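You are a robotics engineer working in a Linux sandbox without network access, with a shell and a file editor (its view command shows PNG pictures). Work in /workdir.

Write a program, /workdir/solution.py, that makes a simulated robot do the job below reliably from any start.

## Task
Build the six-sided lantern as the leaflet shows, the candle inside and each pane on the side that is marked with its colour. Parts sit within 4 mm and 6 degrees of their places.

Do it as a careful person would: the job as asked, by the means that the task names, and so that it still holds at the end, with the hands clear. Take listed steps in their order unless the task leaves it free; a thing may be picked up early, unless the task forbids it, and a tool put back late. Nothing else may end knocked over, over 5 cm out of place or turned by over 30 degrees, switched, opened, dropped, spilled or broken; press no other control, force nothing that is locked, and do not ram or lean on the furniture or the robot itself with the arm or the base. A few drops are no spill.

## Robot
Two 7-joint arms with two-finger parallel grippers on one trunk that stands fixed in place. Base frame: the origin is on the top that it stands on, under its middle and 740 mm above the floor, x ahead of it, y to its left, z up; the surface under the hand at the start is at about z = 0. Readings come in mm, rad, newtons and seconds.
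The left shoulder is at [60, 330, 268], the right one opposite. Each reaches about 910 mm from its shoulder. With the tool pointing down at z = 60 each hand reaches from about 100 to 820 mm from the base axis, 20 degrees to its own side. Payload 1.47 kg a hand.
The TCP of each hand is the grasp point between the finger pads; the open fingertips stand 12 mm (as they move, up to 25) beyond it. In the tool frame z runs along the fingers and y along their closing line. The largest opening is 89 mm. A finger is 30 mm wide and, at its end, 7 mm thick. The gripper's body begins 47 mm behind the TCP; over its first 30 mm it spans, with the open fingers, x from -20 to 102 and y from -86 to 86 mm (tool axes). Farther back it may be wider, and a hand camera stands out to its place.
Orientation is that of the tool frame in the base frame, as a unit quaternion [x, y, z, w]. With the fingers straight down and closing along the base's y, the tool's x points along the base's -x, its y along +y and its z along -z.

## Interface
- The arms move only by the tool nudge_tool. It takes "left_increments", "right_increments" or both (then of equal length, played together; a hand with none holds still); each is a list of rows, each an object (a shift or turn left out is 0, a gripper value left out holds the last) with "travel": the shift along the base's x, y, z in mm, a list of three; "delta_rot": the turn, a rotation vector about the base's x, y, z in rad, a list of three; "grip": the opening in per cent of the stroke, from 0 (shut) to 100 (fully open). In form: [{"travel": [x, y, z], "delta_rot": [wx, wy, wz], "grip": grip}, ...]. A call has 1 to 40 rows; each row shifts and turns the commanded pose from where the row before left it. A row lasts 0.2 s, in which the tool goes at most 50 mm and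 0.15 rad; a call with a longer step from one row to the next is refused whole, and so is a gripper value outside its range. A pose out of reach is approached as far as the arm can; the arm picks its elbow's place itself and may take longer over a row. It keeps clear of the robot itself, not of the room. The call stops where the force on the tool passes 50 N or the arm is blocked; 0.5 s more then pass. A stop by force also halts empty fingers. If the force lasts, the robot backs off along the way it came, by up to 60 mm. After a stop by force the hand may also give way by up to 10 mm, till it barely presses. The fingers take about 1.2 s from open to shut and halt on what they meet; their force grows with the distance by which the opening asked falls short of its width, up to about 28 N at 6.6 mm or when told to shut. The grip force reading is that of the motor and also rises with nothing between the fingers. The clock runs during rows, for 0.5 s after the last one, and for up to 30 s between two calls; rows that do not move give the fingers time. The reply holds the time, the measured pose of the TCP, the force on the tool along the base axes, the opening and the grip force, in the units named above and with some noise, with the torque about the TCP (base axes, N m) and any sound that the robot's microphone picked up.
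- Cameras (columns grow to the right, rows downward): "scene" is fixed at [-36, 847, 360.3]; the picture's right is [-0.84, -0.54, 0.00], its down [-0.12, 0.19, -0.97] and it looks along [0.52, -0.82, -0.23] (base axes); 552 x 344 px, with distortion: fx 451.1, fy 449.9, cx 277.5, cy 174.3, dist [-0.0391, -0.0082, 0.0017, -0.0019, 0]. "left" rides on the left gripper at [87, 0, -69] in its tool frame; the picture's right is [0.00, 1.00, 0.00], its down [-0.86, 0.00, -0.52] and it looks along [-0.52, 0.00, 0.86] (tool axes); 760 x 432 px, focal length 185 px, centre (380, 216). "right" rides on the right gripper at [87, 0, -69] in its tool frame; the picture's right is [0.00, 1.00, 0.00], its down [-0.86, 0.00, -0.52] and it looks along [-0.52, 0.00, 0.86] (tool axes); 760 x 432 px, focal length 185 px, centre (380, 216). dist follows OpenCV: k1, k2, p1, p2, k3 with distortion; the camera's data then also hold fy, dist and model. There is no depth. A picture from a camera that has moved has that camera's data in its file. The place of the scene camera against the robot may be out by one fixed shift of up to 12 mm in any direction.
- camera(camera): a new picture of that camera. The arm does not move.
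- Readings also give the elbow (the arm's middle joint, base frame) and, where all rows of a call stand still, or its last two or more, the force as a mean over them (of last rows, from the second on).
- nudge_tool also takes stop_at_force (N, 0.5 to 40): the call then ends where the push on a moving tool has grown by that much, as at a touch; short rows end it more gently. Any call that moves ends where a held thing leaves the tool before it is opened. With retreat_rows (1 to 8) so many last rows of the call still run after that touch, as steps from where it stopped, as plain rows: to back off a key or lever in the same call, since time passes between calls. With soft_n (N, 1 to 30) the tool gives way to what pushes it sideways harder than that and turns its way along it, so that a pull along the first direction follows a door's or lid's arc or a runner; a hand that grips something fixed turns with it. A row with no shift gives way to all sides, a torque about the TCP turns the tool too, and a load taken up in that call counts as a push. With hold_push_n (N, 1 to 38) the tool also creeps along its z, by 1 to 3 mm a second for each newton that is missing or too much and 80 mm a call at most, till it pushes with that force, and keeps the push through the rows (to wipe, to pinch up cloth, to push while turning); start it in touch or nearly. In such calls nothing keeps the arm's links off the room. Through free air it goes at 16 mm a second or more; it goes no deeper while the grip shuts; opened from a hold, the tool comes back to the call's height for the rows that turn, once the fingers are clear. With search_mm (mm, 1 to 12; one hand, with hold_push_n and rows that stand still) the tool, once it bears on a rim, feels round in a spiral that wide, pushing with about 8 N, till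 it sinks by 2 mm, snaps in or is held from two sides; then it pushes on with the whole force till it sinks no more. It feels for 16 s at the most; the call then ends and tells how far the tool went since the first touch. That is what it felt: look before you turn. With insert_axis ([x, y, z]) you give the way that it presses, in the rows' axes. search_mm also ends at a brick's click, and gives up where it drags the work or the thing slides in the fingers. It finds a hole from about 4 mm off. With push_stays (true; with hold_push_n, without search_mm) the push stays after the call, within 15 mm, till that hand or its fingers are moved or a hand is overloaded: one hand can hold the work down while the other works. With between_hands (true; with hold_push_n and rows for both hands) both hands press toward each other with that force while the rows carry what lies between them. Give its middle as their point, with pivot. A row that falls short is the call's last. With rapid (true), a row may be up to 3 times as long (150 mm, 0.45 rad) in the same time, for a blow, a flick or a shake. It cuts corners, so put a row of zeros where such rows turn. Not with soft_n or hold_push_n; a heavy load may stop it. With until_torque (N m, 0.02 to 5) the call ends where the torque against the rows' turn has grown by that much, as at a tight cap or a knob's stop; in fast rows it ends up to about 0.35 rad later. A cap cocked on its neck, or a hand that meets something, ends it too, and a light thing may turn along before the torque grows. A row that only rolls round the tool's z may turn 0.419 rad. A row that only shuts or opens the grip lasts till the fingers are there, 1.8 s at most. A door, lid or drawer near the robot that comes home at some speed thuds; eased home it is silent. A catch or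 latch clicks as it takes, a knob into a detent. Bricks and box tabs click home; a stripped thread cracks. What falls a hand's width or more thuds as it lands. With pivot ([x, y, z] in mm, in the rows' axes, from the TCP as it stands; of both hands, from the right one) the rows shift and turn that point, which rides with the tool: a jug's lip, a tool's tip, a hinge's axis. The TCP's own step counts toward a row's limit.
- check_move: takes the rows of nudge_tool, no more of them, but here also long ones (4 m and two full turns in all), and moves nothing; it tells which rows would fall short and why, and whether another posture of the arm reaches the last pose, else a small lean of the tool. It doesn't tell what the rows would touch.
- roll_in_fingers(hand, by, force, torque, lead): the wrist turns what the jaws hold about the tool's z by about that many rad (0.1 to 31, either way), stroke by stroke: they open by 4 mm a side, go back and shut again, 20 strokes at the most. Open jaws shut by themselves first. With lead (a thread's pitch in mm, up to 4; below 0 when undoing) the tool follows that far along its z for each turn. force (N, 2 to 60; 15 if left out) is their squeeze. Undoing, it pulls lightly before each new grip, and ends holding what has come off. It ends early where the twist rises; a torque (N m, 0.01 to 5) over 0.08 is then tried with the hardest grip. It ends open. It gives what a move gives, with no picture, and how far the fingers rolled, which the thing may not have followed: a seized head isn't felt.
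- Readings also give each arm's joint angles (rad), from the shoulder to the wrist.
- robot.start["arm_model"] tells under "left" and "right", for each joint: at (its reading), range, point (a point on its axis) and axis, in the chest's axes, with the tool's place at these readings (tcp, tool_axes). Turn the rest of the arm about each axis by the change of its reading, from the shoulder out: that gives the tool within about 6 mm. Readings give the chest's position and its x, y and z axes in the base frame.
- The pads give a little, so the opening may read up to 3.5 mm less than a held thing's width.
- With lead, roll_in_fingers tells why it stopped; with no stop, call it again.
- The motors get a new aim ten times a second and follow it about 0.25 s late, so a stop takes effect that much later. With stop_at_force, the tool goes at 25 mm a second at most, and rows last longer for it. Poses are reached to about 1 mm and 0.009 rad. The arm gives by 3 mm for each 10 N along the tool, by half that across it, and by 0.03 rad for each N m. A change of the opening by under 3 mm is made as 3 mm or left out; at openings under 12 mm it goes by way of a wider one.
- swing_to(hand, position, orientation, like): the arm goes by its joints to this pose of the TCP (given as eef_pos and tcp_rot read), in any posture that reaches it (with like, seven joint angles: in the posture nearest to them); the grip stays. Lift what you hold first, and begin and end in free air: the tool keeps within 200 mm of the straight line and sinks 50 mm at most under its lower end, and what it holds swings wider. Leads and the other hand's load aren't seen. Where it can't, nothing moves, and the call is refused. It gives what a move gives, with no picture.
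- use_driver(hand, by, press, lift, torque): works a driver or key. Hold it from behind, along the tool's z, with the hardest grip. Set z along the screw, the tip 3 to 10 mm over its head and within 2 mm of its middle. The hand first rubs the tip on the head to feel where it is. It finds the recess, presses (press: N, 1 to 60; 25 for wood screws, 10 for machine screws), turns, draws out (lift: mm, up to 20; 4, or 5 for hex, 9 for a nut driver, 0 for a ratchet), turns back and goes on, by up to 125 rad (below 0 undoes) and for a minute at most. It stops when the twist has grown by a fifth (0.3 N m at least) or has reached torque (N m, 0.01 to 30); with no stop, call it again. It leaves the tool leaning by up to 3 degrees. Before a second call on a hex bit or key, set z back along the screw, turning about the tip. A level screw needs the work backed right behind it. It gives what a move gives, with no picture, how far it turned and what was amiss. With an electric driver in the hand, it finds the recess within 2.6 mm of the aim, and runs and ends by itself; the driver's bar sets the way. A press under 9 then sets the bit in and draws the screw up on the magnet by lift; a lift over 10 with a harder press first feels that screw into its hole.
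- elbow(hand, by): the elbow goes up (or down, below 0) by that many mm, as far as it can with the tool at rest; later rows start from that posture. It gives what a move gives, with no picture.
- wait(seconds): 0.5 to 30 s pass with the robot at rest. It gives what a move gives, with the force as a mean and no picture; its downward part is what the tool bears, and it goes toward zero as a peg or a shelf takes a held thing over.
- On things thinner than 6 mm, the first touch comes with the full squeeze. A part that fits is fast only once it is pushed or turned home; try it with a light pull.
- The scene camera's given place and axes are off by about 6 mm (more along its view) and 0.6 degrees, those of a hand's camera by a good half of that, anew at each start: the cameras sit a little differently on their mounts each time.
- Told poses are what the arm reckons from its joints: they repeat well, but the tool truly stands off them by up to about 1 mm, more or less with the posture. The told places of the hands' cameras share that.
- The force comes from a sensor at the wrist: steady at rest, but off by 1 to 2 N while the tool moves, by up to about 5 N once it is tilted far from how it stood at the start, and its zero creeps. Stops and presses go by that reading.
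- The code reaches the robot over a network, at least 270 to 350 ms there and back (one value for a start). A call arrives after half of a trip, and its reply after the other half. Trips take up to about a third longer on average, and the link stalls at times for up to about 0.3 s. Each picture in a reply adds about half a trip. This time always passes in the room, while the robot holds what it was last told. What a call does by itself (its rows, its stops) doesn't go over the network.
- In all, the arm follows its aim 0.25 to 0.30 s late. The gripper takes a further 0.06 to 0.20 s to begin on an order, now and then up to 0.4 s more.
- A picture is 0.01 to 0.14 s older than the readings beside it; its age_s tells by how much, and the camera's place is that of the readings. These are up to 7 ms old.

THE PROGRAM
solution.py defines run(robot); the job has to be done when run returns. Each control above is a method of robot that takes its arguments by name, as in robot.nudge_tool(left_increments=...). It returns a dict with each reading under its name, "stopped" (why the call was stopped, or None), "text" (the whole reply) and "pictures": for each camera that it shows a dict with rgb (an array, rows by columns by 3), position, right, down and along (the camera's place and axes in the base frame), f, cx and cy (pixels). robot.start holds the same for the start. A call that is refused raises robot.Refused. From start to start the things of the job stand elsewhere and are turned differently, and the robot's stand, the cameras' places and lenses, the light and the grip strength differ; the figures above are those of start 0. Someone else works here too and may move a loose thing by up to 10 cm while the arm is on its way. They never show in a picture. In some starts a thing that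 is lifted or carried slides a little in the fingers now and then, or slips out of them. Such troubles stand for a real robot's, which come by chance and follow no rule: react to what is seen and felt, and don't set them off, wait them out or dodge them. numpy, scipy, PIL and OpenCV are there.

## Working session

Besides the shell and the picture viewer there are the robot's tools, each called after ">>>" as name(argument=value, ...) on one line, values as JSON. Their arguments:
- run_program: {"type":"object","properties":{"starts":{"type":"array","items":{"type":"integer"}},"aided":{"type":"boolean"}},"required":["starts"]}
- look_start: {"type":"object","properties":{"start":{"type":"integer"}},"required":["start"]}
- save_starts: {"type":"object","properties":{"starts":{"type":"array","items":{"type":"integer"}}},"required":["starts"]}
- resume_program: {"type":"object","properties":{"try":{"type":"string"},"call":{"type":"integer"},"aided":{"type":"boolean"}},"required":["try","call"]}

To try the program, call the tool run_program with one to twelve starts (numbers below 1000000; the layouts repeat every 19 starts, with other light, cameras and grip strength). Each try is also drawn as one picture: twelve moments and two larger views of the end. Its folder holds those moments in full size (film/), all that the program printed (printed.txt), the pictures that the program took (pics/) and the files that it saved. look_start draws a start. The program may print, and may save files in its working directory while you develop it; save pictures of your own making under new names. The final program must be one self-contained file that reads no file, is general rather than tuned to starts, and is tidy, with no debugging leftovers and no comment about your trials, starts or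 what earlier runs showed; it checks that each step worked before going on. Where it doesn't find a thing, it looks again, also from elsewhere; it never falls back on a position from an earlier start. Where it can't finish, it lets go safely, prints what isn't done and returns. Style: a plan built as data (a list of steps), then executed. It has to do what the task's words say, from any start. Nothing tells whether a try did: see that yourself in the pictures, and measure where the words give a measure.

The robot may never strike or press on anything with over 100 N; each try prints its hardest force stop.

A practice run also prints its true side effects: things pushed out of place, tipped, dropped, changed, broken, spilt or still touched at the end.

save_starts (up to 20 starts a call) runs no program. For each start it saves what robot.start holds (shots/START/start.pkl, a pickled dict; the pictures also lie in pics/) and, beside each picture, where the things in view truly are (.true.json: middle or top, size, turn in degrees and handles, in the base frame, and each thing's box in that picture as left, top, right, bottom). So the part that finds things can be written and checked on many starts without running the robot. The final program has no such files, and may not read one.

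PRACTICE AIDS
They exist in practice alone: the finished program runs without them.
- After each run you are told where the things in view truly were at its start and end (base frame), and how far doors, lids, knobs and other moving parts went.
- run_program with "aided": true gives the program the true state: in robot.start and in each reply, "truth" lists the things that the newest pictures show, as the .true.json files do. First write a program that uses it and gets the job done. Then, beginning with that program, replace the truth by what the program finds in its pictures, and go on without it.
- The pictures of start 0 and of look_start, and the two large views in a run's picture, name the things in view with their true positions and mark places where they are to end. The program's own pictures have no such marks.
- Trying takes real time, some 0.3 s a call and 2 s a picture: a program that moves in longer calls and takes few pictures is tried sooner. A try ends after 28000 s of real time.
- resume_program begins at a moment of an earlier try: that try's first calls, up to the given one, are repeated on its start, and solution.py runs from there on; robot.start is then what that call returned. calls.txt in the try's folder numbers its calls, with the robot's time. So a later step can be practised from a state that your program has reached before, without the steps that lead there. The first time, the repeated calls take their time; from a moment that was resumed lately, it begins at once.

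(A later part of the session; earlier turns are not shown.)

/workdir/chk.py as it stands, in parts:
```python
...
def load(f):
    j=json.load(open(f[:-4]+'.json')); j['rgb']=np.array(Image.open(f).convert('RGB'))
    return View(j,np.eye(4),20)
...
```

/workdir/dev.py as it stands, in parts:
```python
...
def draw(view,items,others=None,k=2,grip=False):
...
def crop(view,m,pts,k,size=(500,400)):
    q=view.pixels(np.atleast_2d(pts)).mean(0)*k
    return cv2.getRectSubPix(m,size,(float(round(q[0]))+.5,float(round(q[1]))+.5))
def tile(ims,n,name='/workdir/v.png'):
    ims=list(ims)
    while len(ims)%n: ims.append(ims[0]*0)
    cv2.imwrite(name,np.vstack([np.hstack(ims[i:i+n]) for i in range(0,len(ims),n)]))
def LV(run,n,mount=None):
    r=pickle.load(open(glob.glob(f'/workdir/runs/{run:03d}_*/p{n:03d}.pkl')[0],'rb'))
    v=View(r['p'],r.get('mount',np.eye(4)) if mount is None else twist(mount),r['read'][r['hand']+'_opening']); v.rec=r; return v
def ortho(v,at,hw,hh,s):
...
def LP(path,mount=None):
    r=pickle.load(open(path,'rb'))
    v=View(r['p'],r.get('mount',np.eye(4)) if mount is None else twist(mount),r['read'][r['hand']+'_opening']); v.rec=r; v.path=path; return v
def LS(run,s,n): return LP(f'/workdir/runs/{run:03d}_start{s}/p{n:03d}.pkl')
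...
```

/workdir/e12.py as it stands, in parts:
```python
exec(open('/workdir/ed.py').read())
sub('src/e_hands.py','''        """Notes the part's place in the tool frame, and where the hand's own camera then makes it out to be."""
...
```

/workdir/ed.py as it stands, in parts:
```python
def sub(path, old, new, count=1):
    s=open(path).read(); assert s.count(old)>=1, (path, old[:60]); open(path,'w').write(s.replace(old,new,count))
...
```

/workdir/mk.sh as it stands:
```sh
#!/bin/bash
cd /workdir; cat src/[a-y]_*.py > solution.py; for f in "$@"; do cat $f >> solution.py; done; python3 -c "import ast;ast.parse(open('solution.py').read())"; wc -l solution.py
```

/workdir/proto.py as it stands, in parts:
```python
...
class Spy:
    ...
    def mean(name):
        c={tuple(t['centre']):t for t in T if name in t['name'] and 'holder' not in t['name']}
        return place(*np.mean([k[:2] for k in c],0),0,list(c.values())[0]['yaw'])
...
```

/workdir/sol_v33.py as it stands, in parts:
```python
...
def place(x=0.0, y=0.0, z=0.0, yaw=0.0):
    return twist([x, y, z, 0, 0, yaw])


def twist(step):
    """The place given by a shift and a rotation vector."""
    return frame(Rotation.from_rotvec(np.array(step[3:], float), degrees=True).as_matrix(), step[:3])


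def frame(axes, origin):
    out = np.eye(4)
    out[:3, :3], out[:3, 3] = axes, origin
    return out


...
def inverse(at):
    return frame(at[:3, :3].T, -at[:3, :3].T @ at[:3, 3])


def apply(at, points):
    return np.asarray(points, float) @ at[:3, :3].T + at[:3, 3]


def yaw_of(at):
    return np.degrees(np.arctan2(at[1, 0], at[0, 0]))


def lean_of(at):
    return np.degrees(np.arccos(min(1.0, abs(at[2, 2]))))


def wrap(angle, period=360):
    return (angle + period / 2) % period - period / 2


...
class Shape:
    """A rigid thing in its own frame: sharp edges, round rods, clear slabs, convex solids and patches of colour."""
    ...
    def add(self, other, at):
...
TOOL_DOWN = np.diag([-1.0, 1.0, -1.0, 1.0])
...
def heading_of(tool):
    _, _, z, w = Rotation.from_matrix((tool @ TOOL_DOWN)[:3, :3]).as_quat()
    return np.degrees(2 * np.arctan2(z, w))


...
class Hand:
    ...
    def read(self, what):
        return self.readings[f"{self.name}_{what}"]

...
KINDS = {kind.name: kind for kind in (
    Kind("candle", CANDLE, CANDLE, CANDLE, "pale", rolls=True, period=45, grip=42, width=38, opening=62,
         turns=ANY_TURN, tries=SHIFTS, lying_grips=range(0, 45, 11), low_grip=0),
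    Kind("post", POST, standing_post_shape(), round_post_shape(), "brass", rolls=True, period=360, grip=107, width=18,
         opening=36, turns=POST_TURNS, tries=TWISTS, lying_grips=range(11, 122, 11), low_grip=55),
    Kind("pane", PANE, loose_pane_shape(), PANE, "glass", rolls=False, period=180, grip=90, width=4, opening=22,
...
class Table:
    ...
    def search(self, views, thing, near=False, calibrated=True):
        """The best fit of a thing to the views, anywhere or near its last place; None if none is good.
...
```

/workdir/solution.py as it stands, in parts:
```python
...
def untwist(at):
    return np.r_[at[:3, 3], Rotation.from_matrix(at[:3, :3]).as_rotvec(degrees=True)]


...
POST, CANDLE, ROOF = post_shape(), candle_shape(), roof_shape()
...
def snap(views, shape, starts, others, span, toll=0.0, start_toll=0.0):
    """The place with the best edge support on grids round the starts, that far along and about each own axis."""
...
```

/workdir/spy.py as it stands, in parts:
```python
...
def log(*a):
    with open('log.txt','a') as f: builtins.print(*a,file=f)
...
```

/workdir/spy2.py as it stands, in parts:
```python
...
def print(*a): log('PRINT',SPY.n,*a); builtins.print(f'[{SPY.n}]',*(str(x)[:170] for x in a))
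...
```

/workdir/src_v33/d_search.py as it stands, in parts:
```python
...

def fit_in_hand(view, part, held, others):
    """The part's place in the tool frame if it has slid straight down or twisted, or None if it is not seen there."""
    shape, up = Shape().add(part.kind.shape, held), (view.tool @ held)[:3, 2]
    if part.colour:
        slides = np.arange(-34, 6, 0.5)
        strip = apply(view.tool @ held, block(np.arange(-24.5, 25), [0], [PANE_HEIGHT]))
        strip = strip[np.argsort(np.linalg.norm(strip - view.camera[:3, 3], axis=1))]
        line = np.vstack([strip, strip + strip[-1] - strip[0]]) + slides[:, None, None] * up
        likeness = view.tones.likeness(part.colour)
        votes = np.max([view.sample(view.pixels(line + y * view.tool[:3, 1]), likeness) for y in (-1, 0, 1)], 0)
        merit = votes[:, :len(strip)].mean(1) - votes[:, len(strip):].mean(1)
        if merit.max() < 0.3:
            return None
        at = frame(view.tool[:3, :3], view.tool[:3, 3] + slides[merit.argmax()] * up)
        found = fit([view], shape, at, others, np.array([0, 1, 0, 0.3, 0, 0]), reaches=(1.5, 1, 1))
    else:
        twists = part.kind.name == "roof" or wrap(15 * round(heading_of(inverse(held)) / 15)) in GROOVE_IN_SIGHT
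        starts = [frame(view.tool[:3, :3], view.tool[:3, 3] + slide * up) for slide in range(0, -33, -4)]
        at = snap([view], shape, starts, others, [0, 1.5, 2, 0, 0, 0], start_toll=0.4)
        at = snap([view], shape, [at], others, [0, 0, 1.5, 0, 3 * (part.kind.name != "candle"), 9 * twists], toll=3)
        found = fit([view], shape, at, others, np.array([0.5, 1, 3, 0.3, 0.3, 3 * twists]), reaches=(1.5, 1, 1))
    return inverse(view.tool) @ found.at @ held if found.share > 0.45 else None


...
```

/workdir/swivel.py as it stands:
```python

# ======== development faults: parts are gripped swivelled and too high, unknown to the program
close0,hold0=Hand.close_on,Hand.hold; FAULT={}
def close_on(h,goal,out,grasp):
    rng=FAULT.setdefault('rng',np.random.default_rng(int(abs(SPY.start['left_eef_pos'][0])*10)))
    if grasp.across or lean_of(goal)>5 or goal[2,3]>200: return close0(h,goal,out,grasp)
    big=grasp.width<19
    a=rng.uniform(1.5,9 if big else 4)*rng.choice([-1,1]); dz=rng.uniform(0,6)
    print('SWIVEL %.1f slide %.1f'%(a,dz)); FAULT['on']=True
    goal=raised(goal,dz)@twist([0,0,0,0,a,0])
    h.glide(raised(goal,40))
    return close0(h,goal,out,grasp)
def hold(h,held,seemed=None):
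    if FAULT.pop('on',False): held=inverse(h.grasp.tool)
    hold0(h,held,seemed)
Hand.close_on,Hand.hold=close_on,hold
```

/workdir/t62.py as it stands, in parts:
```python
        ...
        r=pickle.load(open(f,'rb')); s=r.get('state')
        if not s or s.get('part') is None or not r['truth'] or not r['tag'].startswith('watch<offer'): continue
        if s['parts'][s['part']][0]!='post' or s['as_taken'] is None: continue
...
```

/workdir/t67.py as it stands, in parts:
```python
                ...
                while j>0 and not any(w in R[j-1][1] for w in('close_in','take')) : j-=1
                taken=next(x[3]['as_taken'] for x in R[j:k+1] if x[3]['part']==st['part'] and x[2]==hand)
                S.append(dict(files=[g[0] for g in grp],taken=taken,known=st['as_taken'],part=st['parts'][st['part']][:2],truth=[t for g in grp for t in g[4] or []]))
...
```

```bash
cd /workdir && cat > e13.py <<'EOF'
exec(open('/workdir/ed.py').read())
sub('src/d_search.py' if 'def fit_in_hand' in open('src/d_search.py').read() else 'src/c_vision.py','''def fit_in_hand(view, part, held, others):
    """The part's place in the tool frame if it has slid straight down or twisted, or None if it is not seen there."""
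    shape, up = Shape().add(part.kind.shape, held), (view.tool @ held)[:3, 2]
    if part.colour:
''','''def along_part(held):
    """The tool frame, swivelled so that its z runs down a part that is held by its top."""
    return twist([0, 0, 0, 0, np.degrees(np.arctan2(-held[0, 2], -held[2, 2])), 0])


def fit_in_hand(view, part, held, others):
    """The part's place in the tool frame if it has slid straight down or twisted, or None if it is not seen there."""
    grip, local = view.tool @ along_part(held), inverse(along_part(held)) @ held
    shape, up = Shape().add(part.kind.shape, local), -grip[:3, 2]
    if part.colour:
''')
f='src/d_search.py'
sub(f,'''        at = frame(view.tool[:3, :3], view.tool[:3, 3] + slides[merit.argmax()] * up)
''','''        at = grip @ place(z=-slides[merit.argmax()])
''')
sub(f,'''        starts = [frame(view.tool[:3, :3], view.tool[:3, 3] + slide * up) for slide in range(0, -33, -4)]
''','''        starts = [grip @ place(z=slide) for slide in range(0, 33, 4)]
''')
sub(f,'''    return inverse(view.tool) @ found.at @ held if found.share > 0.45 else None
''','''    return inverse(view.tool) @ found.at @ local if found.share > 0.45 else None
''')
EOF
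python3 e13.py; cat > t70.py <<'EOF'
exec(open('dev.py').read())
import re
old=re.search(r'def fit_in_hand.*?\n\n\n',open('sol_v33.py').read(),re.S).group(0).replace('def fit_in_hand','def fit_old'); exec(old)
fit0=fit; L=[None]
def fit(*a,**k):
    L[0]=fit0(*a,**k); return L[0]
class P: colour=None; kind=KINDS['post']
R=[]
for d in sorted(sum((glob.glob(f'/workdir/runs/{p}_start*') for p in sys.argv[1:]),[])):
    for f in sorted(glob.glob(d+'/p*.pkl'),key=lambda f:int(os.path.basename(f)[1:-4])):
        v=LP(f); r=v.rec; st=r.get('state')
        if not st or st.get('part') is None or not r['tag'].startswith('watch<offer') or st['parts'][st['part']][0]!='post' or not r.get('truth'): continue
        known=st['as_taken']; c=apply(v.tool@known,[0,0,62])
        T=[t for t in r['truth'] if t['name'].endswith('post') and np.linalg.norm(c-t['centre'])<12]
        if not T or abs(r['read'][r['hand']+'_opening']-18)>2: continue
        row=[lean_of(inverse(known)@TOOL_DOWN),heading_of(inverse(known)),wrap(T[0]['yaw']-yaw_of(v.tool@known)),T[0]['tilt']]
        for fn in (fit_old,fit_in_hand):
            s=fn(v,P,known,Shape())
            row+=[np.nan]*3 if s is None else [wrap(yaw_of(v.tool@s)-T[0]['yaw']),L[0].share,np.linalg.norm((apply(v.tool@s,[0,0,62])-T[0]['centre'])[:2])]
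        R.append(row+[v.tool[2,3]]); 
        if row[0]>1 and abs(row[2])>3 and abs(row[2])<30: print(f[14:],np.round(R[-1],1))
R=np.array(R); R=R[abs(R[:,2])<30]
for name,m in (('straight',R[:,0]<=1),('swivelled',R[:,0]>1)):
    for z,mm in (('top',R[:,10]>200),('low',R[:,10]<=200)):
        X=R[m&mm]
        if len(X): print(name,z,len(X),'twist rms before %.1f old %.1f new %.1f | share %.2f %.2f | xy %.2f %.2f | none %d %d'%(*np.sqrt(np.nanmean(X[:,[2,4,7]]**2,0)),*np.nanmean(X[:,[5,8,6,9]],0),*np.isnan(X[:,[4,7]]).sum(0)))
EOF
python3 t70.py 057 054 051 039 038 037 2>&1 | tail -60
```

```text
057_start106/p381.pkl [  7.6 270.    9.6   2.   -6.1   0.6   0.7  -1.5   0.7   0.6 279.4]
057_start106/p385.pkl [  7.6 270.    9.6   1.   -6.    0.5   3.2  -7.    0.6   3.1 141.5]
057_start106/p389.pkl [  7.6 270.   10.4   2.   -8.5   0.6   1.2 -10.    0.6   3.  279.9]
057_start106/p393.pkl [  7.6 270.    9.6   2.   -5.7   0.5   3.6  -6.1   0.5   3.8 141. ]
057_start106/p405.pkl [  9.3 270.    9.8   1.   -7.4   0.5   0.8  -5.2   0.6   0.8 280.5]
057_start106/p409.pkl [  9.3 270.   10.4   2.   -8.2   0.6   1.7  -7.5   0.6   1.8 141.5]
057_start106/p414.pkl [  9.3 270.   10.2   2.   -7.5   0.5   0.9  -5.2   0.6   0.9 280.1]
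057_start106/p418.pkl [  9.3 270.    9.7   2.   -7.1   0.5   0.8  -7.5   0.5   2.  141. ]
057_start106/p426.pkl [  9.3 270.   10.6   2.   -9.6   0.5   1.   -7.4   0.6   0.9 279.6]
057_start106/p430.pkl [  9.3 270.   10.    3.   -6.5   0.5   3.4  -7.6   0.5   3.1 142. ]
057_start106/p439.pkl [  9.3 270.   10.4   3.   -7.6   0.6   0.3  -5.4   0.6   0.2 279.7]
057_start106/p443.pkl [  9.3 270.   10.8   3.   -9.    0.5   3.   -8.7   0.5   3.3 142. ]
057_start106/p448.pkl [  9.3 270.   10.3   4.  -10.1   0.5   6.1 -10.5   0.5   6.  279.7]
057_start106/p457.pkl [ 12.1 270.   10.8   1.   -9.4   0.5   1.3  -6.3   0.6   1.3 279.8]
057_start106/p461.pkl [ 12.1 270.   10.4   1.   -8.3   0.6   2.8  -8.1   0.6   2.8 141.6]
057_start106/p477.pkl [ 12.5 270.   10.6   1.   -9.    0.6   1.   -6.3   0.6   1.1 279.1]
057_start106/p481.pkl [ 12.5 270.   10.2   1.   -8.5   0.6   1.7  -7.1   0.6   1.7 142.3]
057_start106/p490.pkl [ 12.5 270.   10.7   3.   -8.6   0.6   0.7  -5.7   0.6   0.7 279.4]
057_start106/p494.pkl [ 12.5 270.   11.1   2.   -8.6   0.5   2.3   nan   nan   nan 142.6]
057_start106/p503.pkl [ 12.5 270.   10.7   3.   -9.6   0.5   0.5  -7.    0.6   0.9 280.6]
057_start106/p507.pkl [ 12.5 270.   11.    2.   -9.8   0.6   0.9  -8.7   0.6   1.  143.7]
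057_start106/p515.pkl [ 12.5 270.   11.1   1.  -11.2   0.6   2.   -7.1   0.6   2.  280. ]
057_start106/p519.pkl [ 12.5 270.   10.6   1.   -9.1   0.6   1.7  -7.6   0.6   1.7 142.4]
057_start106/p528.pkl [ 12.5 270.   10.4   2.   -9.    0.6   0.7  -5.7   0.6   0.8 280.1]
057_start106/p532.pkl [ 12.5 270.   10.3   2.   -8.4   0.6   2.3  -8.5   0.6   2.4 142.9]
057_start106/p544.pkl [ 12.9 270.   10.8   1.   -8.8   0.6   1.5  -8.3   0.6   1.5 279.8]
057_start106/p548.pkl [ 12.9 270.   10.7   1.   -8.6   0.6   2.   -6.2   0.6   1.8 141.5]
057_start106/p555.pkl [ 12.9 270.   11.    2.   -9.4   0.5   1.2  -8.    0.6   1.  280.6]
057_start106/p559.pkl [ 12.9 270.   10.9   1.   -9.8   0.6   2.6  -8.6   0.6   2.3 140.9]
057_start106/p567.pkl [ 12.9 270.   11.1   2.  -10.1   0.6   2.2  -7.5   0.6   1.8 280.6]
057_start106/p571.pkl [ 12.9 270.   11.    2.  -10.    0.6   2.9  -7.9   0.6   2.4 140.8]
057_start106/p580.pkl [ 12.9 270.   10.6   3.   -8.5   0.6   1.6  -7.6   0.6   1.6 280.6]
057_start106/p584.pkl [ 12.9 270.   11.3   3.   -9.5   0.6   1.2 -10.1   0.5   3.7 142. ]
057_start106/p591.pkl [ 12.9 270.   10.9   4.  -10.3   0.5   1.6  -8.6   0.6   1.7 279.8]
057_start106/p595.pkl [ 12.9 270.   11.1   3.   -9.6   0.5   2.1  -8.6   0.6   1.9 141.9]
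057_start106/p604.pkl [ 12.9 270.   11.2   3.   -9.8   0.5   1.2  -6.    0.6   1.1 279.7]
057_start106/p608.pkl [ 12.9 270.   10.7   3.   -9.5   0.5   1.6  -6.7   0.6   1.4 143.2]
057_start106/p613.pkl [ 12.9 270.   10.7   3.   -9.6   0.6   1.1  -7.5   0.6   0.9 279.8]
057_start106/p622.pkl [ 15.2 270.   10.6   1.   -9.4   0.5   0.5  -6.5   0.6   0.6 279.5]
057_start106/p626.pkl [ 15.2 270.   11.    1.   -9.9   0.6   1.   -8.7   0.6   1.1 144. ]
057_start106/p642.pkl [ 15.7 270.   11.3   1.   -9.8   0.6   0.5  -7.5   0.6   0.6 280.2]
057_start106/p646.pkl [ 15.7 270.   11.2   1.  -10.    0.5   1.   -8.9   0.6   1.2 144.6]
057_start106/p720.pkl [  8.9 -90.    8.8   1.   -4.2   0.6   1.9  -1.4   0.7   1.5 279.9]
057_start106/p724.pkl [  8.9 -90.    8.1   0.   -2.8   0.6   1.9  -0.8   0.7   1.6 137.7]
057_start106/p731.pkl [  8.9 -90.    8.8   0.   -3.4   0.6   2.3  -0.7   0.7   0.9 279.8]
057_start106/p735.pkl [  8.9 -90.    8.8   0.   -3.5   0.6   2.3  -2.4   0.6   2.  137.9]
057_start106/p747.pkl [  9.5 270.    8.5   1.   -3.7   0.6   1.3  -0.    0.7   1.3 280. ]
057_start106/p751.pkl [  9.5 270.    8.7   1.   -5.9   0.6   2.4  -3.6   0.6   2.3 137.7]
057_start106/p757.pkl [  9.5 270.    9.3   1.   -4.1   0.6   0.6  -0.8   0.7   0.6 280.2]
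057_start106/p761.pkl [  9.5 270.    9.    1.   -3.8   0.6   3.   -3.    0.6   2.8 137.6]
057_start106/p765.pkl [  9.5 270.    9.    1.   -4.1   0.6   2.4  -2.2   0.6   2.3 280.7]
057_start106/p769.pkl [  9.5 270.    9.2   1.   -4.3   0.6   3.2  -4.6   0.5   3.1 138.3]
057_start106/p776.pkl [  9.5 270.    9.4   1.   -4.    0.7   1.3  -1.2   0.7   1.3 280.3]
057_start106/p780.pkl [  9.5 270.    9.4   1.   -4.1   0.6   2.4  -1.7   0.6   2.4 138.6]
057_start106/p787.pkl [  9.5 270.    9.    1.   -2.7   0.6   2.   -0.9   0.6   1.8 280.4]
057_start106/p791.pkl [  9.5 270.    8.8   1.   -3.5   0.6   1.9  -1.    0.7   1.9 138.6]
straight top 31 twist rms before 1.6 old 0.9 new 0.9 | share 0.80 0.80 | xy 1.65 1.65 | none 0 0
straight low 15 twist rms before 1.4 old 0.8 new 0.8 | share 0.82 0.82 | xy 1.10 1.10 | none 0 0
swivelled top 64 twist rms before 7.5 old 5.8 new 4.3 | share 0.71 0.75 | xy 1.31 1.30 | none 0 0
swivelled low 62 twist rms before 7.4 old 5.6 new 4.8 | share 0.70 0.72 | xy 1.75 1.77 | none 0 1
```

```bash
cd /workdir && cat > t71.py <<'EOF'
exec(open('dev.py').read())
class P: colour=None; kind=KINDS['post']
ims=[]
for n in (409,477,724,85):
    v=LS(57 if n!=85 else 54,106,n); st=v.rec['state']; known=st['as_taken']; s=fit_in_hand(v,P,known,Shape())
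    print(n,untwist(inverse(known)@s).round(1),untwist(s@inverse(known)).round(1), known[:3,3].round(1))
    k=6
    for items in ([],[(POST,v.tool@s)]):
        m=draw(v,items,k=k); ims.append(crop(v,m,[apply(v.tool@s,[0,0,100])],k,(330,620)))
tile(ims[0::2]+ims[1::2],4)
EOF
python3 t71.py; sed -n 343,386p solution.py
```

```text
409 [-1.2 -1.   0.7 -0.5  0.1  3. ] [ 0.1 -1.  -0.7  0.5 -0.5 -2.9] [-15.6   0.8 109.6]
477 [-1.4 -2.   1.2 -1.   0.1  4.3] [ 0.2 -1.  -1.2  1.1 -1.  -4.2] [-20.7   0.9 109.6]
724 [-1.4 -2.5  2.1 -1.4  0.4  7.4] [-0.3 -0.5 -2.1 -0.8 -1.4 -7.3] [ 18.9   1.2 106.3]
85 [ 0.8 -0.3  0.6 -0.2 -0.2  0.4] [-0.4  0.2 -0.6  0.1 -0.2 -0.4] [ -0.1   0.  107.2]
class Probe:
    """The contrast across each visible edge point of a shape in one view, and how those points move with it."""
    STEP = 0.25

    def __init__(self, view, shape, at, others, reach):
        points, directions = shape.outline(apply(inverse(at), view.camera[:3, 3]))
        shown = view.shows(apply(at, points), Shape().add(shape, at), others)
        points, directions = points[shown], directions[shown]
        to_camera = inverse(view.camera) @ at
        seen, along = apply(to_camera, points), directions @ to_camera[:3, :3].T
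        plane = np.cross(seen, along)
        plane /= np.linalg.norm(plane[:, :2], axis=1, keepdims=True) + 1e-9
        slope = plane * view.focal / seen[:, 2:]
        own = slope @ to_camera[:3, :3]
        self.by_place = np.hstack([own, np.radians(np.cross(points, own))])
        self.by_mount = -np.hstack([slope, np.radians(np.cross(seen, slope))])
        self.offsets = np.arange(-reach - 1.5, reach + 1.6, self.STEP)
        self.contrast = np.zeros((len(points), len(self.offsets)))
        if len(points):
            rays = view.pixels(apply(at, points))[:, None] + self.offsets[:, None] * plane[:, None, :2]
            change = gaussian_filter1d(view.sample(rays), 0.5 / self.STEP, axis=1, order=1) / self.STEP
            self.contrast = np.linalg.norm(change, axis=2)

    def support(self, steps):
        """How well the edges would lie on contrast after each of these small steps of the shape."""
        peaks = self.contrast - gaussian_filter1d(self.contrast, 2.0 / self.STEP, axis=1, mode="nearest")
        peaks = np.maximum(peaks, 0)
        peaks = gaussian_filter1d(peaks / (peaks + 4), 0.6 / self.STEP, axis=1)
        index = np.rint((steps @ self.by_place.T - self.offsets[0]) / self.STEP).astype(int)
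        return peaks[np.arange(len(peaks)), np.clip(index, 0, len(self.offsets) - 1)].sum(1)

    def nearest(self, reach):
        """The offset in pixels of the picture's edge from each point, and whether there is such an edge."""
        before, here, after = self.contrast[:, :-2], self.contrast[:, 1:-1], self.contrast[:, 2:]
        offsets = self.offsets[1:-1]
        merit = np.sqrt(here) * np.exp(-0.5 * (offsets / reach) ** 2) * ((here > before) & (here >= after) & (here > 5))
        pick = np.arange(len(merit)), merit.argmax(1)
        bend = np.minimum(before[pick] - 2 * here[pick] + after[pick], -1e-6)
        offset = offsets[pick[1]] + self.STEP * np.clip((before[pick] - after[pick]) / (2 * bend), -1, 1)
        return offset, merit[pick] > 0


ON_TABLE = np.array([20, 20, 0, 0, 0, 20.0])
```

View /workdir/v.png

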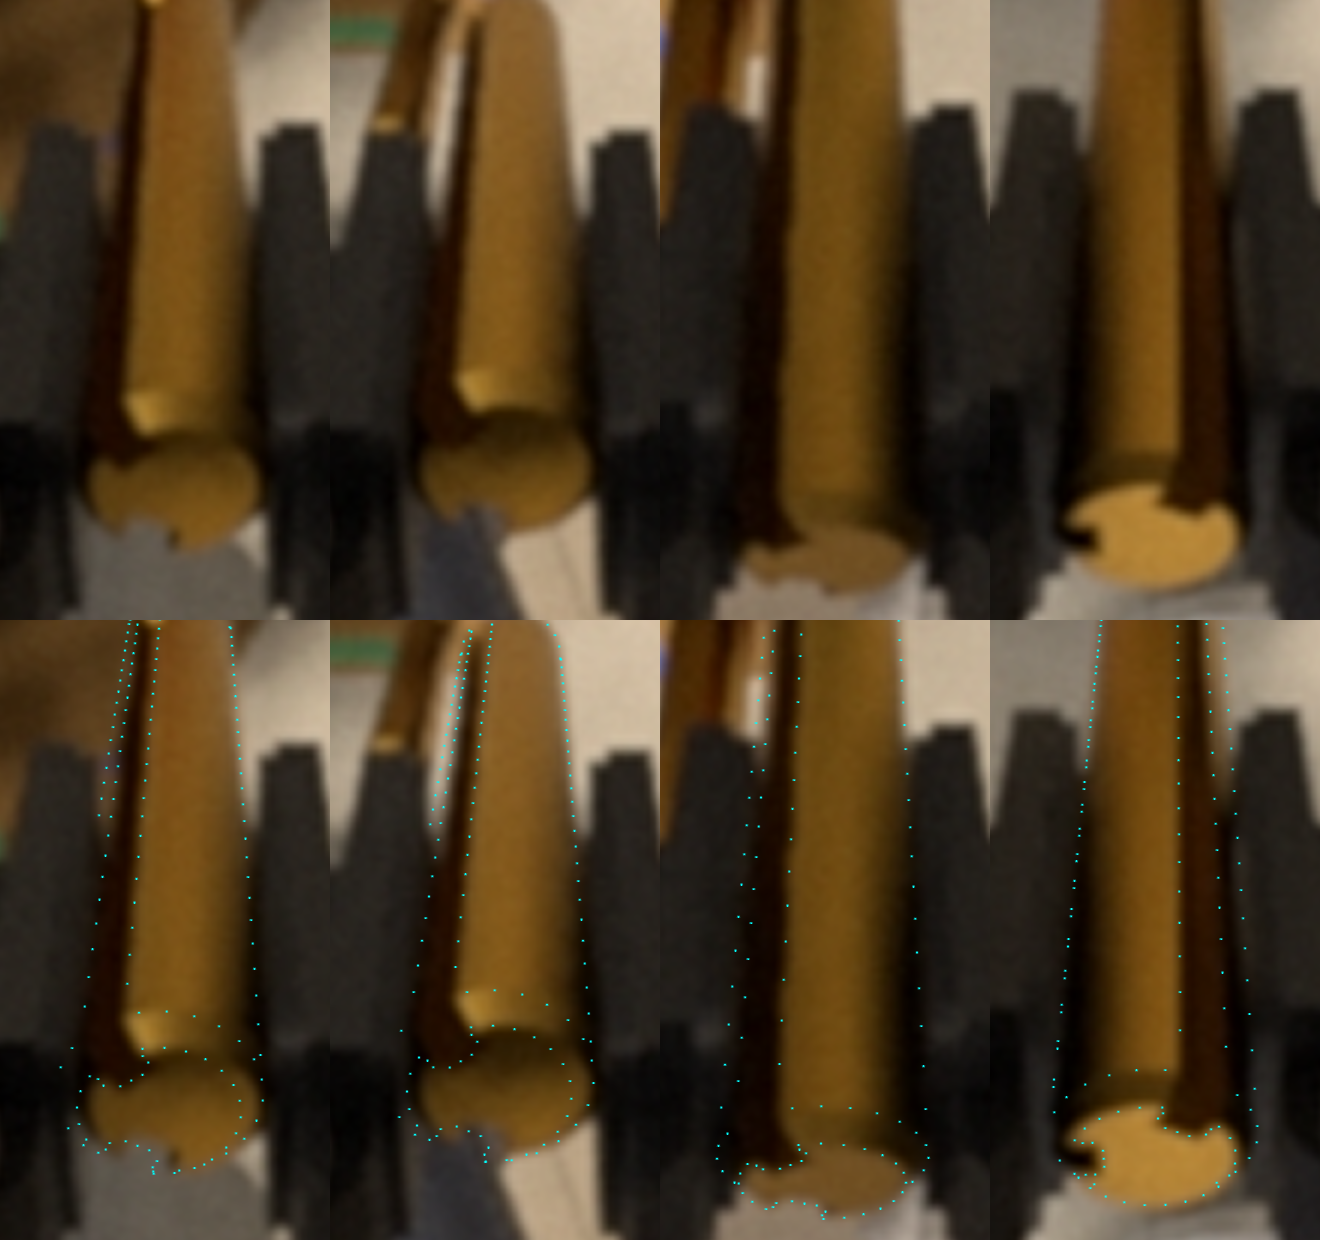

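```bash
cd /workdir && cat > t72.py <<'EOF'
exec(open('dev.py').read())
import re,time
from multiprocessing import Pool
src=re.search(r'def fit_in_hand.*?\n\n\n',open('src/d_search.py').read(),re.S).group(0)
old=re.search(r'def fit_in_hand.*?\n\n\n',open('sol_v33.py').read(),re.S).group(0)
def var(*subs,base=src):
    s=base
    for a,b in subs:
        assert a in s,a
        s=s.replace(a,b)
    ns={}; exec(s,globals(),ns); return ns['fit_in_hand']
A='[0, 1.5, 2, 0, 0, 0], start_toll=0.4'; B='9 * twists], toll=3'
V={'v33':var(base=old),'axis':var(),
 'joint':var((A,'[0, 1.5, 2, 0, 0, 12 * twists], start_toll=0.4'),(B,'0], toll=3')),
 'joint t1':var((A,'[0, 1.5, 2, 0, 0, 12 * twists], toll=1, start_toll=0.4'),(B,'0], toll=3')),
 'joint+3':var((A,'[0, 1.5, 2, 0, 0, 12 * twists], start_toll=0.4'),(B,'3 * twists], toll=3')),
 'joint t1+4':var((A,'[0, 1.5, 2, 0, 0, 12 * twists], toll=1, start_toll=0.4'),(B,'4 * twists], toll=3')),
 'second':var(('[0, 0, 1.5, 0, 3 *','[0, 1.5, 1.5, 0, 3 *'),(B,'12 * twists], toll=3')),
 'joint f6':var((A,'[0, 1.5, 2, 0, 0, 12 * twists], start_toll=0.4'),(B,'0], toll=3'),('3 * twists]), reaches','6 * twists]), reaches')),
}
fit0=fit; L=[None]
def fit(*a,**k):
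    L[0]=fit0(*a,**k); return L[0]
class P: colour=None; kind=KINDS['post']
def one(f):
    r=pickle.load(open(f,'rb')); st=r.get('state')
    if not st or st.get('part') is None or 'as_taken' not in st or 'offer' not in r['tag'] or 'inspect' in r['tag'] or st['parts'][st['part']][0]!='post' or not r.get('truth'): return
    v=LP(f); known=st['as_taken']; c=apply(v.tool@known,[0,0,62])
    T=[t for t in r['truth'] if t['name'].endswith('post') and np.linalg.norm(c-t['centre'])<12]
    if not T or abs(r['read'][r['hand']+'_opening']-18)>2: return
    row=[lean_of(inverse(known)@TOOL_DOWN),wrap(T[0]['yaw']-yaw_of(v.tool@known)),v.tool[2,3]]
    if abs(row[1])>30: return
    out=[]
    for fn in V.values():
        t=time.process_time(); s=fn(v,P,known,Shape()); t=time.process_time()-t
        out.append([np.nan]*5 if s is None else [wrap(yaw_of(v.tool@s)-T[0]['yaw']),L[0].share,np.linalg.norm((apply(v.tool@s,[0,0,62])-T[0]['centre'])[:2]),np.linalg.norm(s[:3,3]-known[:3,3]),t])
    return f,row,out
F=sorted(glob.glob('/workdir/runs/0[2-5]*_start*/p*.pkl'))
with Pool(os.cpu_count()) as p: R=[x for x in p.map(one,F,50) if x]
M=np.array([x[1] for x in R]); O=np.array([x[2] for x in R]); print(len(R))
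for name,m in (('straight, untwisted',(M[:,0]<=1)&(abs(M[:,1])<3)),('straight, twisted',(M[:,0]<=1)&(abs(M[:,1])>=3)),('swivelled, untwisted',(M[:,0]>1)&(abs(M[:,1])<3)),('swivelled, twisted',(M[:,0]>1)&(abs(M[:,1])>=3))):
    print(name,m.sum(),'rms before %.1f'%np.sqrt(np.mean(M[m,1]**2)))
    for k,n in enumerate(V):
        X=O[m,k]; print('   %-11s rms %.2f  >3deg %3d share %.2f xy %.2f flagged %3d none %d t %.2f'%(n,np.sqrt(np.nanmean(X[:,0]**2)),(abs(X[:,0])>3).sum(),np.nanmean(X[:,1]),np.nanmean(X[:,2]),(X[:,3]>4).sum(),np.isnan(X[:,0]).sum(),np.nanmean(X[:,4])))
EOF
nproc; OMP_NUM_THREADS=1 OPENBLAS_NUM_THREADS=1 timeout 570 python3 t72.py 2>&1 | tail -45
```

```text
2
800
straight, untwisted 457 rms before 0.7
   v33         rms 0.88  >3deg   0 share 0.87 xy 1.02 flagged  21 none 0 t 0.04
   axis        rms 0.88  >3deg   0 share 0.87 xy 1.02 flagged  21 none 0 t 0.04
   joint       rms 1.05  >3deg   2 share 0.87 xy 1.02 flagged  21 none 0 t 0.06
   joint t1    rms 1.01  >3deg   2 share 0.87 xy 1.02 flagged  21 none 0 t 0.06
   joint+3     rms 1.05  >3deg   2 share 0.87 xy 1.02 flagged  21 none 0 t 0.07
   joint t1+4  rms 1.01  >3deg   2 share 0.87 xy 1.02 flagged  21 none 0 t 0.07
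   second      rms 0.89  >3deg   0 share 0.87 xy 1.02 flagged  21 none 0 t 0.09
   joint f6    rms 1.03  >3deg   2 share 0.87 xy 1.02 flagged  21 none 0 t 0.06
straight, twisted 18 rms before 7.2
   v33         rms 0.86  >3deg   0 share 0.81 xy 1.17 flagged   1 none 0 t 0.04
   axis        rms 0.86  >3deg   0 share 0.81 xy 1.17 flagged   1 none 0 t 0.04
   joint       rms 1.84  >3deg   1 share 0.82 xy 1.19 flagged   1 none 0 t 0.06
   joint t1    rms 1.79  >3deg   1 share 0.82 xy 1.19 flagged   1 none 0 t 0.06
   joint+3     rms 1.84  >3deg   1 share 0.82 xy 1.19 flagged   1 none 0 t 0.07
   joint t1+4  rms 1.79  >3deg   1 share 0.82 xy 1.19 flagged   1 none 0 t 0.07
   second      rms 1.60  >3deg   1 share 0.81 xy 1.18 flagged   1 none 0 t 0.09
   joint f6    rms 2.02  >3deg   1 share 0.82 xy 1.19 flagged   1 none 0 t 0.06
swivelled, untwisted 233 rms before 0.8
   v33         rms 0.86  >3deg   0 share 0.88 xy 1.03 flagged   1 none 1 t 0.04
   axis        rms 0.81  >3deg   0 share 0.88 xy 1.05 flagged   1 none 1 t 0.04
   joint       rms 0.92  >3deg   1 share 0.88 xy 1.04 flagged   1 none 1 t 0.06
   joint t1    rms 0.90  >3deg   1 share 0.88 xy 1.05 flagged   1 none 1 t 0.06
   joint+3     rms 0.92  >3deg   1 share 0.88 xy 1.04 flagged   1 none 1 t 0.06
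   joint t1+4  rms 0.90  >3deg   1 share 0.88 xy 1.05 flagged   1 none 1 t 0.06
   second      rms 0.81  >3deg   0 share 0.88 xy 1.05 flagged   1 none 1 t 0.09
   joint f6    rms 0.92  >3deg   1 share 0.88 xy 1.04 flagged   1 none 1 t 0.06
swivelled, twisted 92 rms before 9.0
   v33         rms 6.75  >3deg  73 share 0.64 xy 1.61 flagged  20 none 0 t 0.04
   axis        rms 5.32  >3deg  50 share 0.68 xy 1.59 flagged  24 none 1 t 0.04
   joint       rms 2.53  >3deg  19 share 0.72 xy 2.06 flagged   2 none 0 t 0.06
   joint t1    rms 2.67  >3deg  23 share 0.72 xy 2.02 flagged   3 none 0 t 0.06
   joint+3     rms 2.64  >3deg  25 share 0.72 xy 2.04 flagged   2 none 0 t 0.06
   joint t1+4  rms 2.79  >3deg  27 share 0.72 xy 1.98 flagged   4 none 0 t 0.06
   second      rms 3.95  >3deg  26 share 0.73 xy 1.52 flagged  26 none 1 t 0.09
   joint f6    rms 2.85  >3deg  36 share 0.72 xy 2.08 flagged   2 none 0 t 0.06
```

```bash
cd /workdir && python3 - <<'EOF'
s=open('t72.py').read()
a=s.index("V={'v33'"); b=s.index("fit0=fit")
s=s[:a]+'''C='[0, 0, 1.5, 0, 3 *'; D='[0, 1.5, 1.5, 0, 3 *'
J=var((A,'[0, 1.5, 2, 0, 0, 12 * twists], start_toll=0.4'),(B,'0], toll=3')); X=var()
def both(*a):
    r=[]
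    for f,bonus in ((X,0.02),(J,0)):
        s=f(*a); r.append((L[0].share+bonus,s,L[0]))
    _,s,L[0]=max(r,key=lambda x:x[0]); return s
V={'both':both,
 'second t1.5':var((C,D),(B,'12 * twists], toll=1.5')),
 'second t2 y1':var((C,'[0, 1, 1.5, 0, 3 *'),(B,'12 * twists], toll=2')),
 'joint t2+9':var((A,'[0, 1.5, 2, 0, 0, 12 * twists], toll=2, start_toll=0.4')),
 'joint t3+9':var((A,'[0, 1.5, 2, 0, 0, 12 * twists], toll=3, start_toll=0.4')),
 'joint+9':var((A,'[0, 1.5, 2, 0, 0, 12 * twists], start_toll=0.4')),
}
'''+s[b:]
open('t73.py','w').write(s)
EOF
OMP_NUM_THREADS=1 OPENBLAS_NUM_THREADS=1 timeout 570 python3 t73.py 2>&1 | tail -45
```

```text
800
straight, untwisted 457 rms before 0.7
   both        rms 0.89  >3deg   1 share 0.87 xy 1.02 flagged  21 none 0 t 0.11
   second t1.5 rms 0.94  >3deg   0 share 0.87 xy 1.02 flagged  21 none 0 t 0.09
   second t2 y1 rms 0.91  >3deg   1 share 0.87 xy 1.02 flagged  21 none 0 t 0.09
   joint t2+9  rms 0.98  >3deg   2 share 0.87 xy 1.02 flagged  21 none 0 t 0.07
   joint t3+9  rms 0.96  >3deg   2 share 0.87 xy 1.02 flagged  21 none 0 t 0.07
   joint+9     rms 1.05  >3deg   2 share 0.87 xy 1.02 flagged  21 none 0 t 0.07
straight, twisted 18 rms before 7.2
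   both        rms 1.75  >3deg   1 share 0.82 xy 1.17 flagged   1 none 0 t 0.11
   second t1.5 rms 1.56  >3deg   1 share 0.81 xy 1.16 flagged   1 none 0 t 0.09
   second t2 y1 rms 1.68  >3deg   1 share 0.82 xy 1.16 flagged   1 none 0 t 0.09
   joint t2+9  rms 1.79  >3deg   1 share 0.82 xy 1.19 flagged   1 none 0 t 0.06
   joint t3+9  rms 1.78  >3deg   1 share 0.81 xy 1.19 flagged   1 none 0 t 0.06
   joint+9     rms 1.84  >3deg   1 share 0.82 xy 1.19 flagged   1 none 0 t 0.06
swivelled, untwisted 233 rms before 0.8
   both        rms 0.80  >3deg   0 share 0.88 xy 1.04 flagged   1 none 1 t 0.10
   second t1.5 rms 0.89  >3deg   2 share 0.88 xy 1.06 flagged   1 none 1 t 0.09
   second t2 y1 rms 0.86  >3deg   1 share 0.88 xy 1.06 flagged   1 none 1 t 0.08
   joint t2+9  rms 0.91  >3deg   1 share 0.88 xy 1.06 flagged   1 none 1 t 0.06
   joint t3+9  rms 0.88  >3deg   1 share 0.88 xy 1.05 flagged   1 none 1 t 0.06
   joint+9     rms 0.92  >3deg   1 share 0.88 xy 1.04 flagged   1 none 1 t 0.06
swivelled, twisted 92 rms before 9.0
   both        rms 3.84  >3deg  32 share 0.72 xy 1.75 flagged  12 none 0 t 0.10
   second t1.5 rms 3.44  >3deg  21 share 0.73 xy 1.50 flagged  25 none 1 t 0.09
   second t2 y1 rms 3.89  >3deg  24 share 0.72 xy 1.53 flagged  26 none 0 t 0.09
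   joint t2+9  rms 3.07  >3deg  29 share 0.72 xy 1.96 flagged   5 none 0 t 0.06
   joint t3+9  rms 3.06  >3deg  29 share 0.73 xy 1.87 flagged   6 none 0 t 0.06
   joint+9     rms 2.81  >3deg  28 share 0.72 xy 1.96 flagged   4 none 0 t 0.06
```

```bash
cd /workdir && cat > e14.py <<'EOF'
exec(open('/workdir/ed.py').read())
sub('src/d_search.py','''        at = snap([view], shape, [at], others, [0, 0, 1.5, 0, 3 * (part.kind.name != "candle"), 9 * twists], toll=3)
''','''        at = snap([view], shape, [at], others, [0, 1.5, 1.5, 0, 3 * (part.kind.name != "candle"), 12 * twists], toll=3)
''')
EOF
python3 e14.py; awk 'length>120' src/*.py; awk -F'[][ ]' '($2>=885 && $2<=1020) && /^\[/' runs/057_start106/log.txt | grep -v "track\|NOT\|locate" | cut -c1-170; sed -n '/^def grips_from_across/,/^def whole_hand/p' solution.py
```

```text
[887 1794s] search pane holder {'near': True} 332.9 -279.3 0.0 y104.1 l0.0 0.9
[890 1814s] BLUE PANE left turn 270 lean 70 r 517 wrist -61 -61 cost 651.0
[892 1817s]   stray True s0.91 n82 [475.   9.   2.] err [1.5 0.5 0. ] lean 90.0/90 yaw 173/172
[894 1820s]   stray True s0.95 n82 [474.   9.   3.] err [1.  0.4 0.8] lean 89.1/90 yaw 173/172
[898 1828s]   close False opening 68.9 miss [-28.1   0.4 -77.6   0.    0.4  -0. ] force [0.8, 1.0, 0.1]
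[905 1842s] search pane holder {'near': True} 331.4 -280.4 0.0 y104.2 l0.0 0.94
[914 1855s] search pane holder {'near': True} 331.4 -280.4 0.0 y104.2 l0.0 0.94
[916 1875s] BLUE PANE right turn -90 lean 70 r 546 wrist 42 42 cost 651.0
[918 1878s]   stray True s0.94 n82 [474.   9.   2.] err [ 0.6 -0.3  0. ] lean 90.0/90 yaw -8/172
[920 1880s]   stray True s0.98 n82 [475.   9.   2.] err [ 2.  -0.4  0. ] lean 90.0/90 yaw -7/172
[926 1894s]   close False opening 68.4 miss [ 22.7  -0.6 -62.6   0.1  -0.1   0. ] force [0.1, 0.1, 1.8]
[934 1912s] search pane holder {'near': True} 334.7 -273.8 0.0 y109.6 l0.0 0.65
[943 1927s] search pane holder {'near': True} 331.5 -280.2 0.0 y104.1 l0.0 0.95
[958 1984s] search pane holder {'near': True} 331.8 -280.4 0.0 y104.1 l0.0 0.92
[967 1999s] search pane holder {'near': True} 331.8 -280.4 0.0 y104.1 l0.0 0.95
[970 2022s] BLUE PANE left turn 90 lean 90 r 518 wrist -61 -61 cost 300
[972 2026s]   stray True s0.98 n82 [474.   9.   2.] err [0.5 0.1 0. ] lean 90.0/90 yaw -8/172
[974 2028s]   stray True s0.95 n82 [473.   9.   4.] err [0.4 0.2 1.7] lean 90.0/90 yaw -8/172
[980 2042s]   close False opening 69.3 miss [ -0.9  -0.1 -64.7   0.    0.1  -0.1] force [0.5, 0.8, -0.2]
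[987 2055s] search pane holder {'near': True} 334.7 -275.4 0.0 y108.7 l0.0 0.66
[996 2069s] search pane holder {'near': True} 332.0 -280.3 0.0 y104.1 l0.0 0.94
[998 2089s] BLUE PANE right turn 270 lean 90 r 497 wrist 46 46 cost 405.0
[1000 2092s]   stray True s0.96 n80 [465.  10.   2.] err [ 1.  -0.9  0. ] lean 90.0/90 yaw -7/172
[1002 2095s]   stray True s1.00 n80 [466.  11.   2.] err [ 2.3 -0.3  0. ] lean 90.0/90 yaw -8/172
[1006 2105s]   close True opening 50.8 miss [ 0.9 -0.4 -0.9 -0.3 -0.3 -0.3] force [0.3, -0.7, 4.0]
[1020 2143s] BLUE PANE left turn 180 lean 0 r 450 wrist 37 37 cost 0
def grips_from_across(part):
    """Grips on a part that lies, with the fingertips no deeper than what it lies on."""
    kind, length = part.kind, part.kind.rough.corners[:, 2].max()
    for reverse, from_foot, tilt, play in product((False, True), kind.lying_grips, (0, 20, 40, -20), (18, 9)):
        end, height = (end_for_end(np.eye(4), length), length - from_foot) if reverse else (np.eye(4), from_foot)
        passes = tilt == 0 and height <= kind.low_grip and (kind.name == "pane" or not reverse)
        cost = 300 + kind.low_grip - height if passes else 600 + abs(from_foot - np.mean(kind.lying_grips))
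        cost += 2 * abs(tilt) + 8 * (18 - play)
        (x, y, _), up = (part.at @ end)[2, :3], part.at[2, :3]
        for turn in np.degrees(np.arctan2(y, x)) + np.arange(-30, 31, 15) if kind.rolls else range(0, 360, 90):
            depth, width, _ = np.ptp(apply(place(yaw=-turn), kind.rough.corners), axis=0)
            tips = [depth / 2 - min(depth, 35) + 16 * abs(np.sin(np.radians(tilt))), 0, height + 12 * np.sign(tilt)]
            tool = end @ place(yaw=turn) @ tool_at(tips, 0) @ nodded(90 + tilt) @ place(z=-finger_length(width))
            out = unit(up - up @ tool[:3, 1] * tool[:3, 1])
            yield Grip(tool, out, True, "pass" if passes else "move", width, width + play, cost)


@cache
def whole_hand(opening):
```

```bash
cd /workdir && sed -i "s/    print('SWIVEL %.1f slide %.1f'%(a,dz))/    log('PRINT',SPY.n,'SWIVEL %.1f slide %.1f'%(a,dz))/" swivel.py && cat >> swivel.py <<'EOF'
def print(*a):
    log('PRINT',SPY.n,*a)
    if not str(a[0]).startswith(('TWO','REPOSTURE','WAY')): builtins.print(f'[{SPY.n}]',*(str(x)[:110] for x in a))
EOF
./mk.sh spy.py swivel.py
```

```text
2094 solution.py
```

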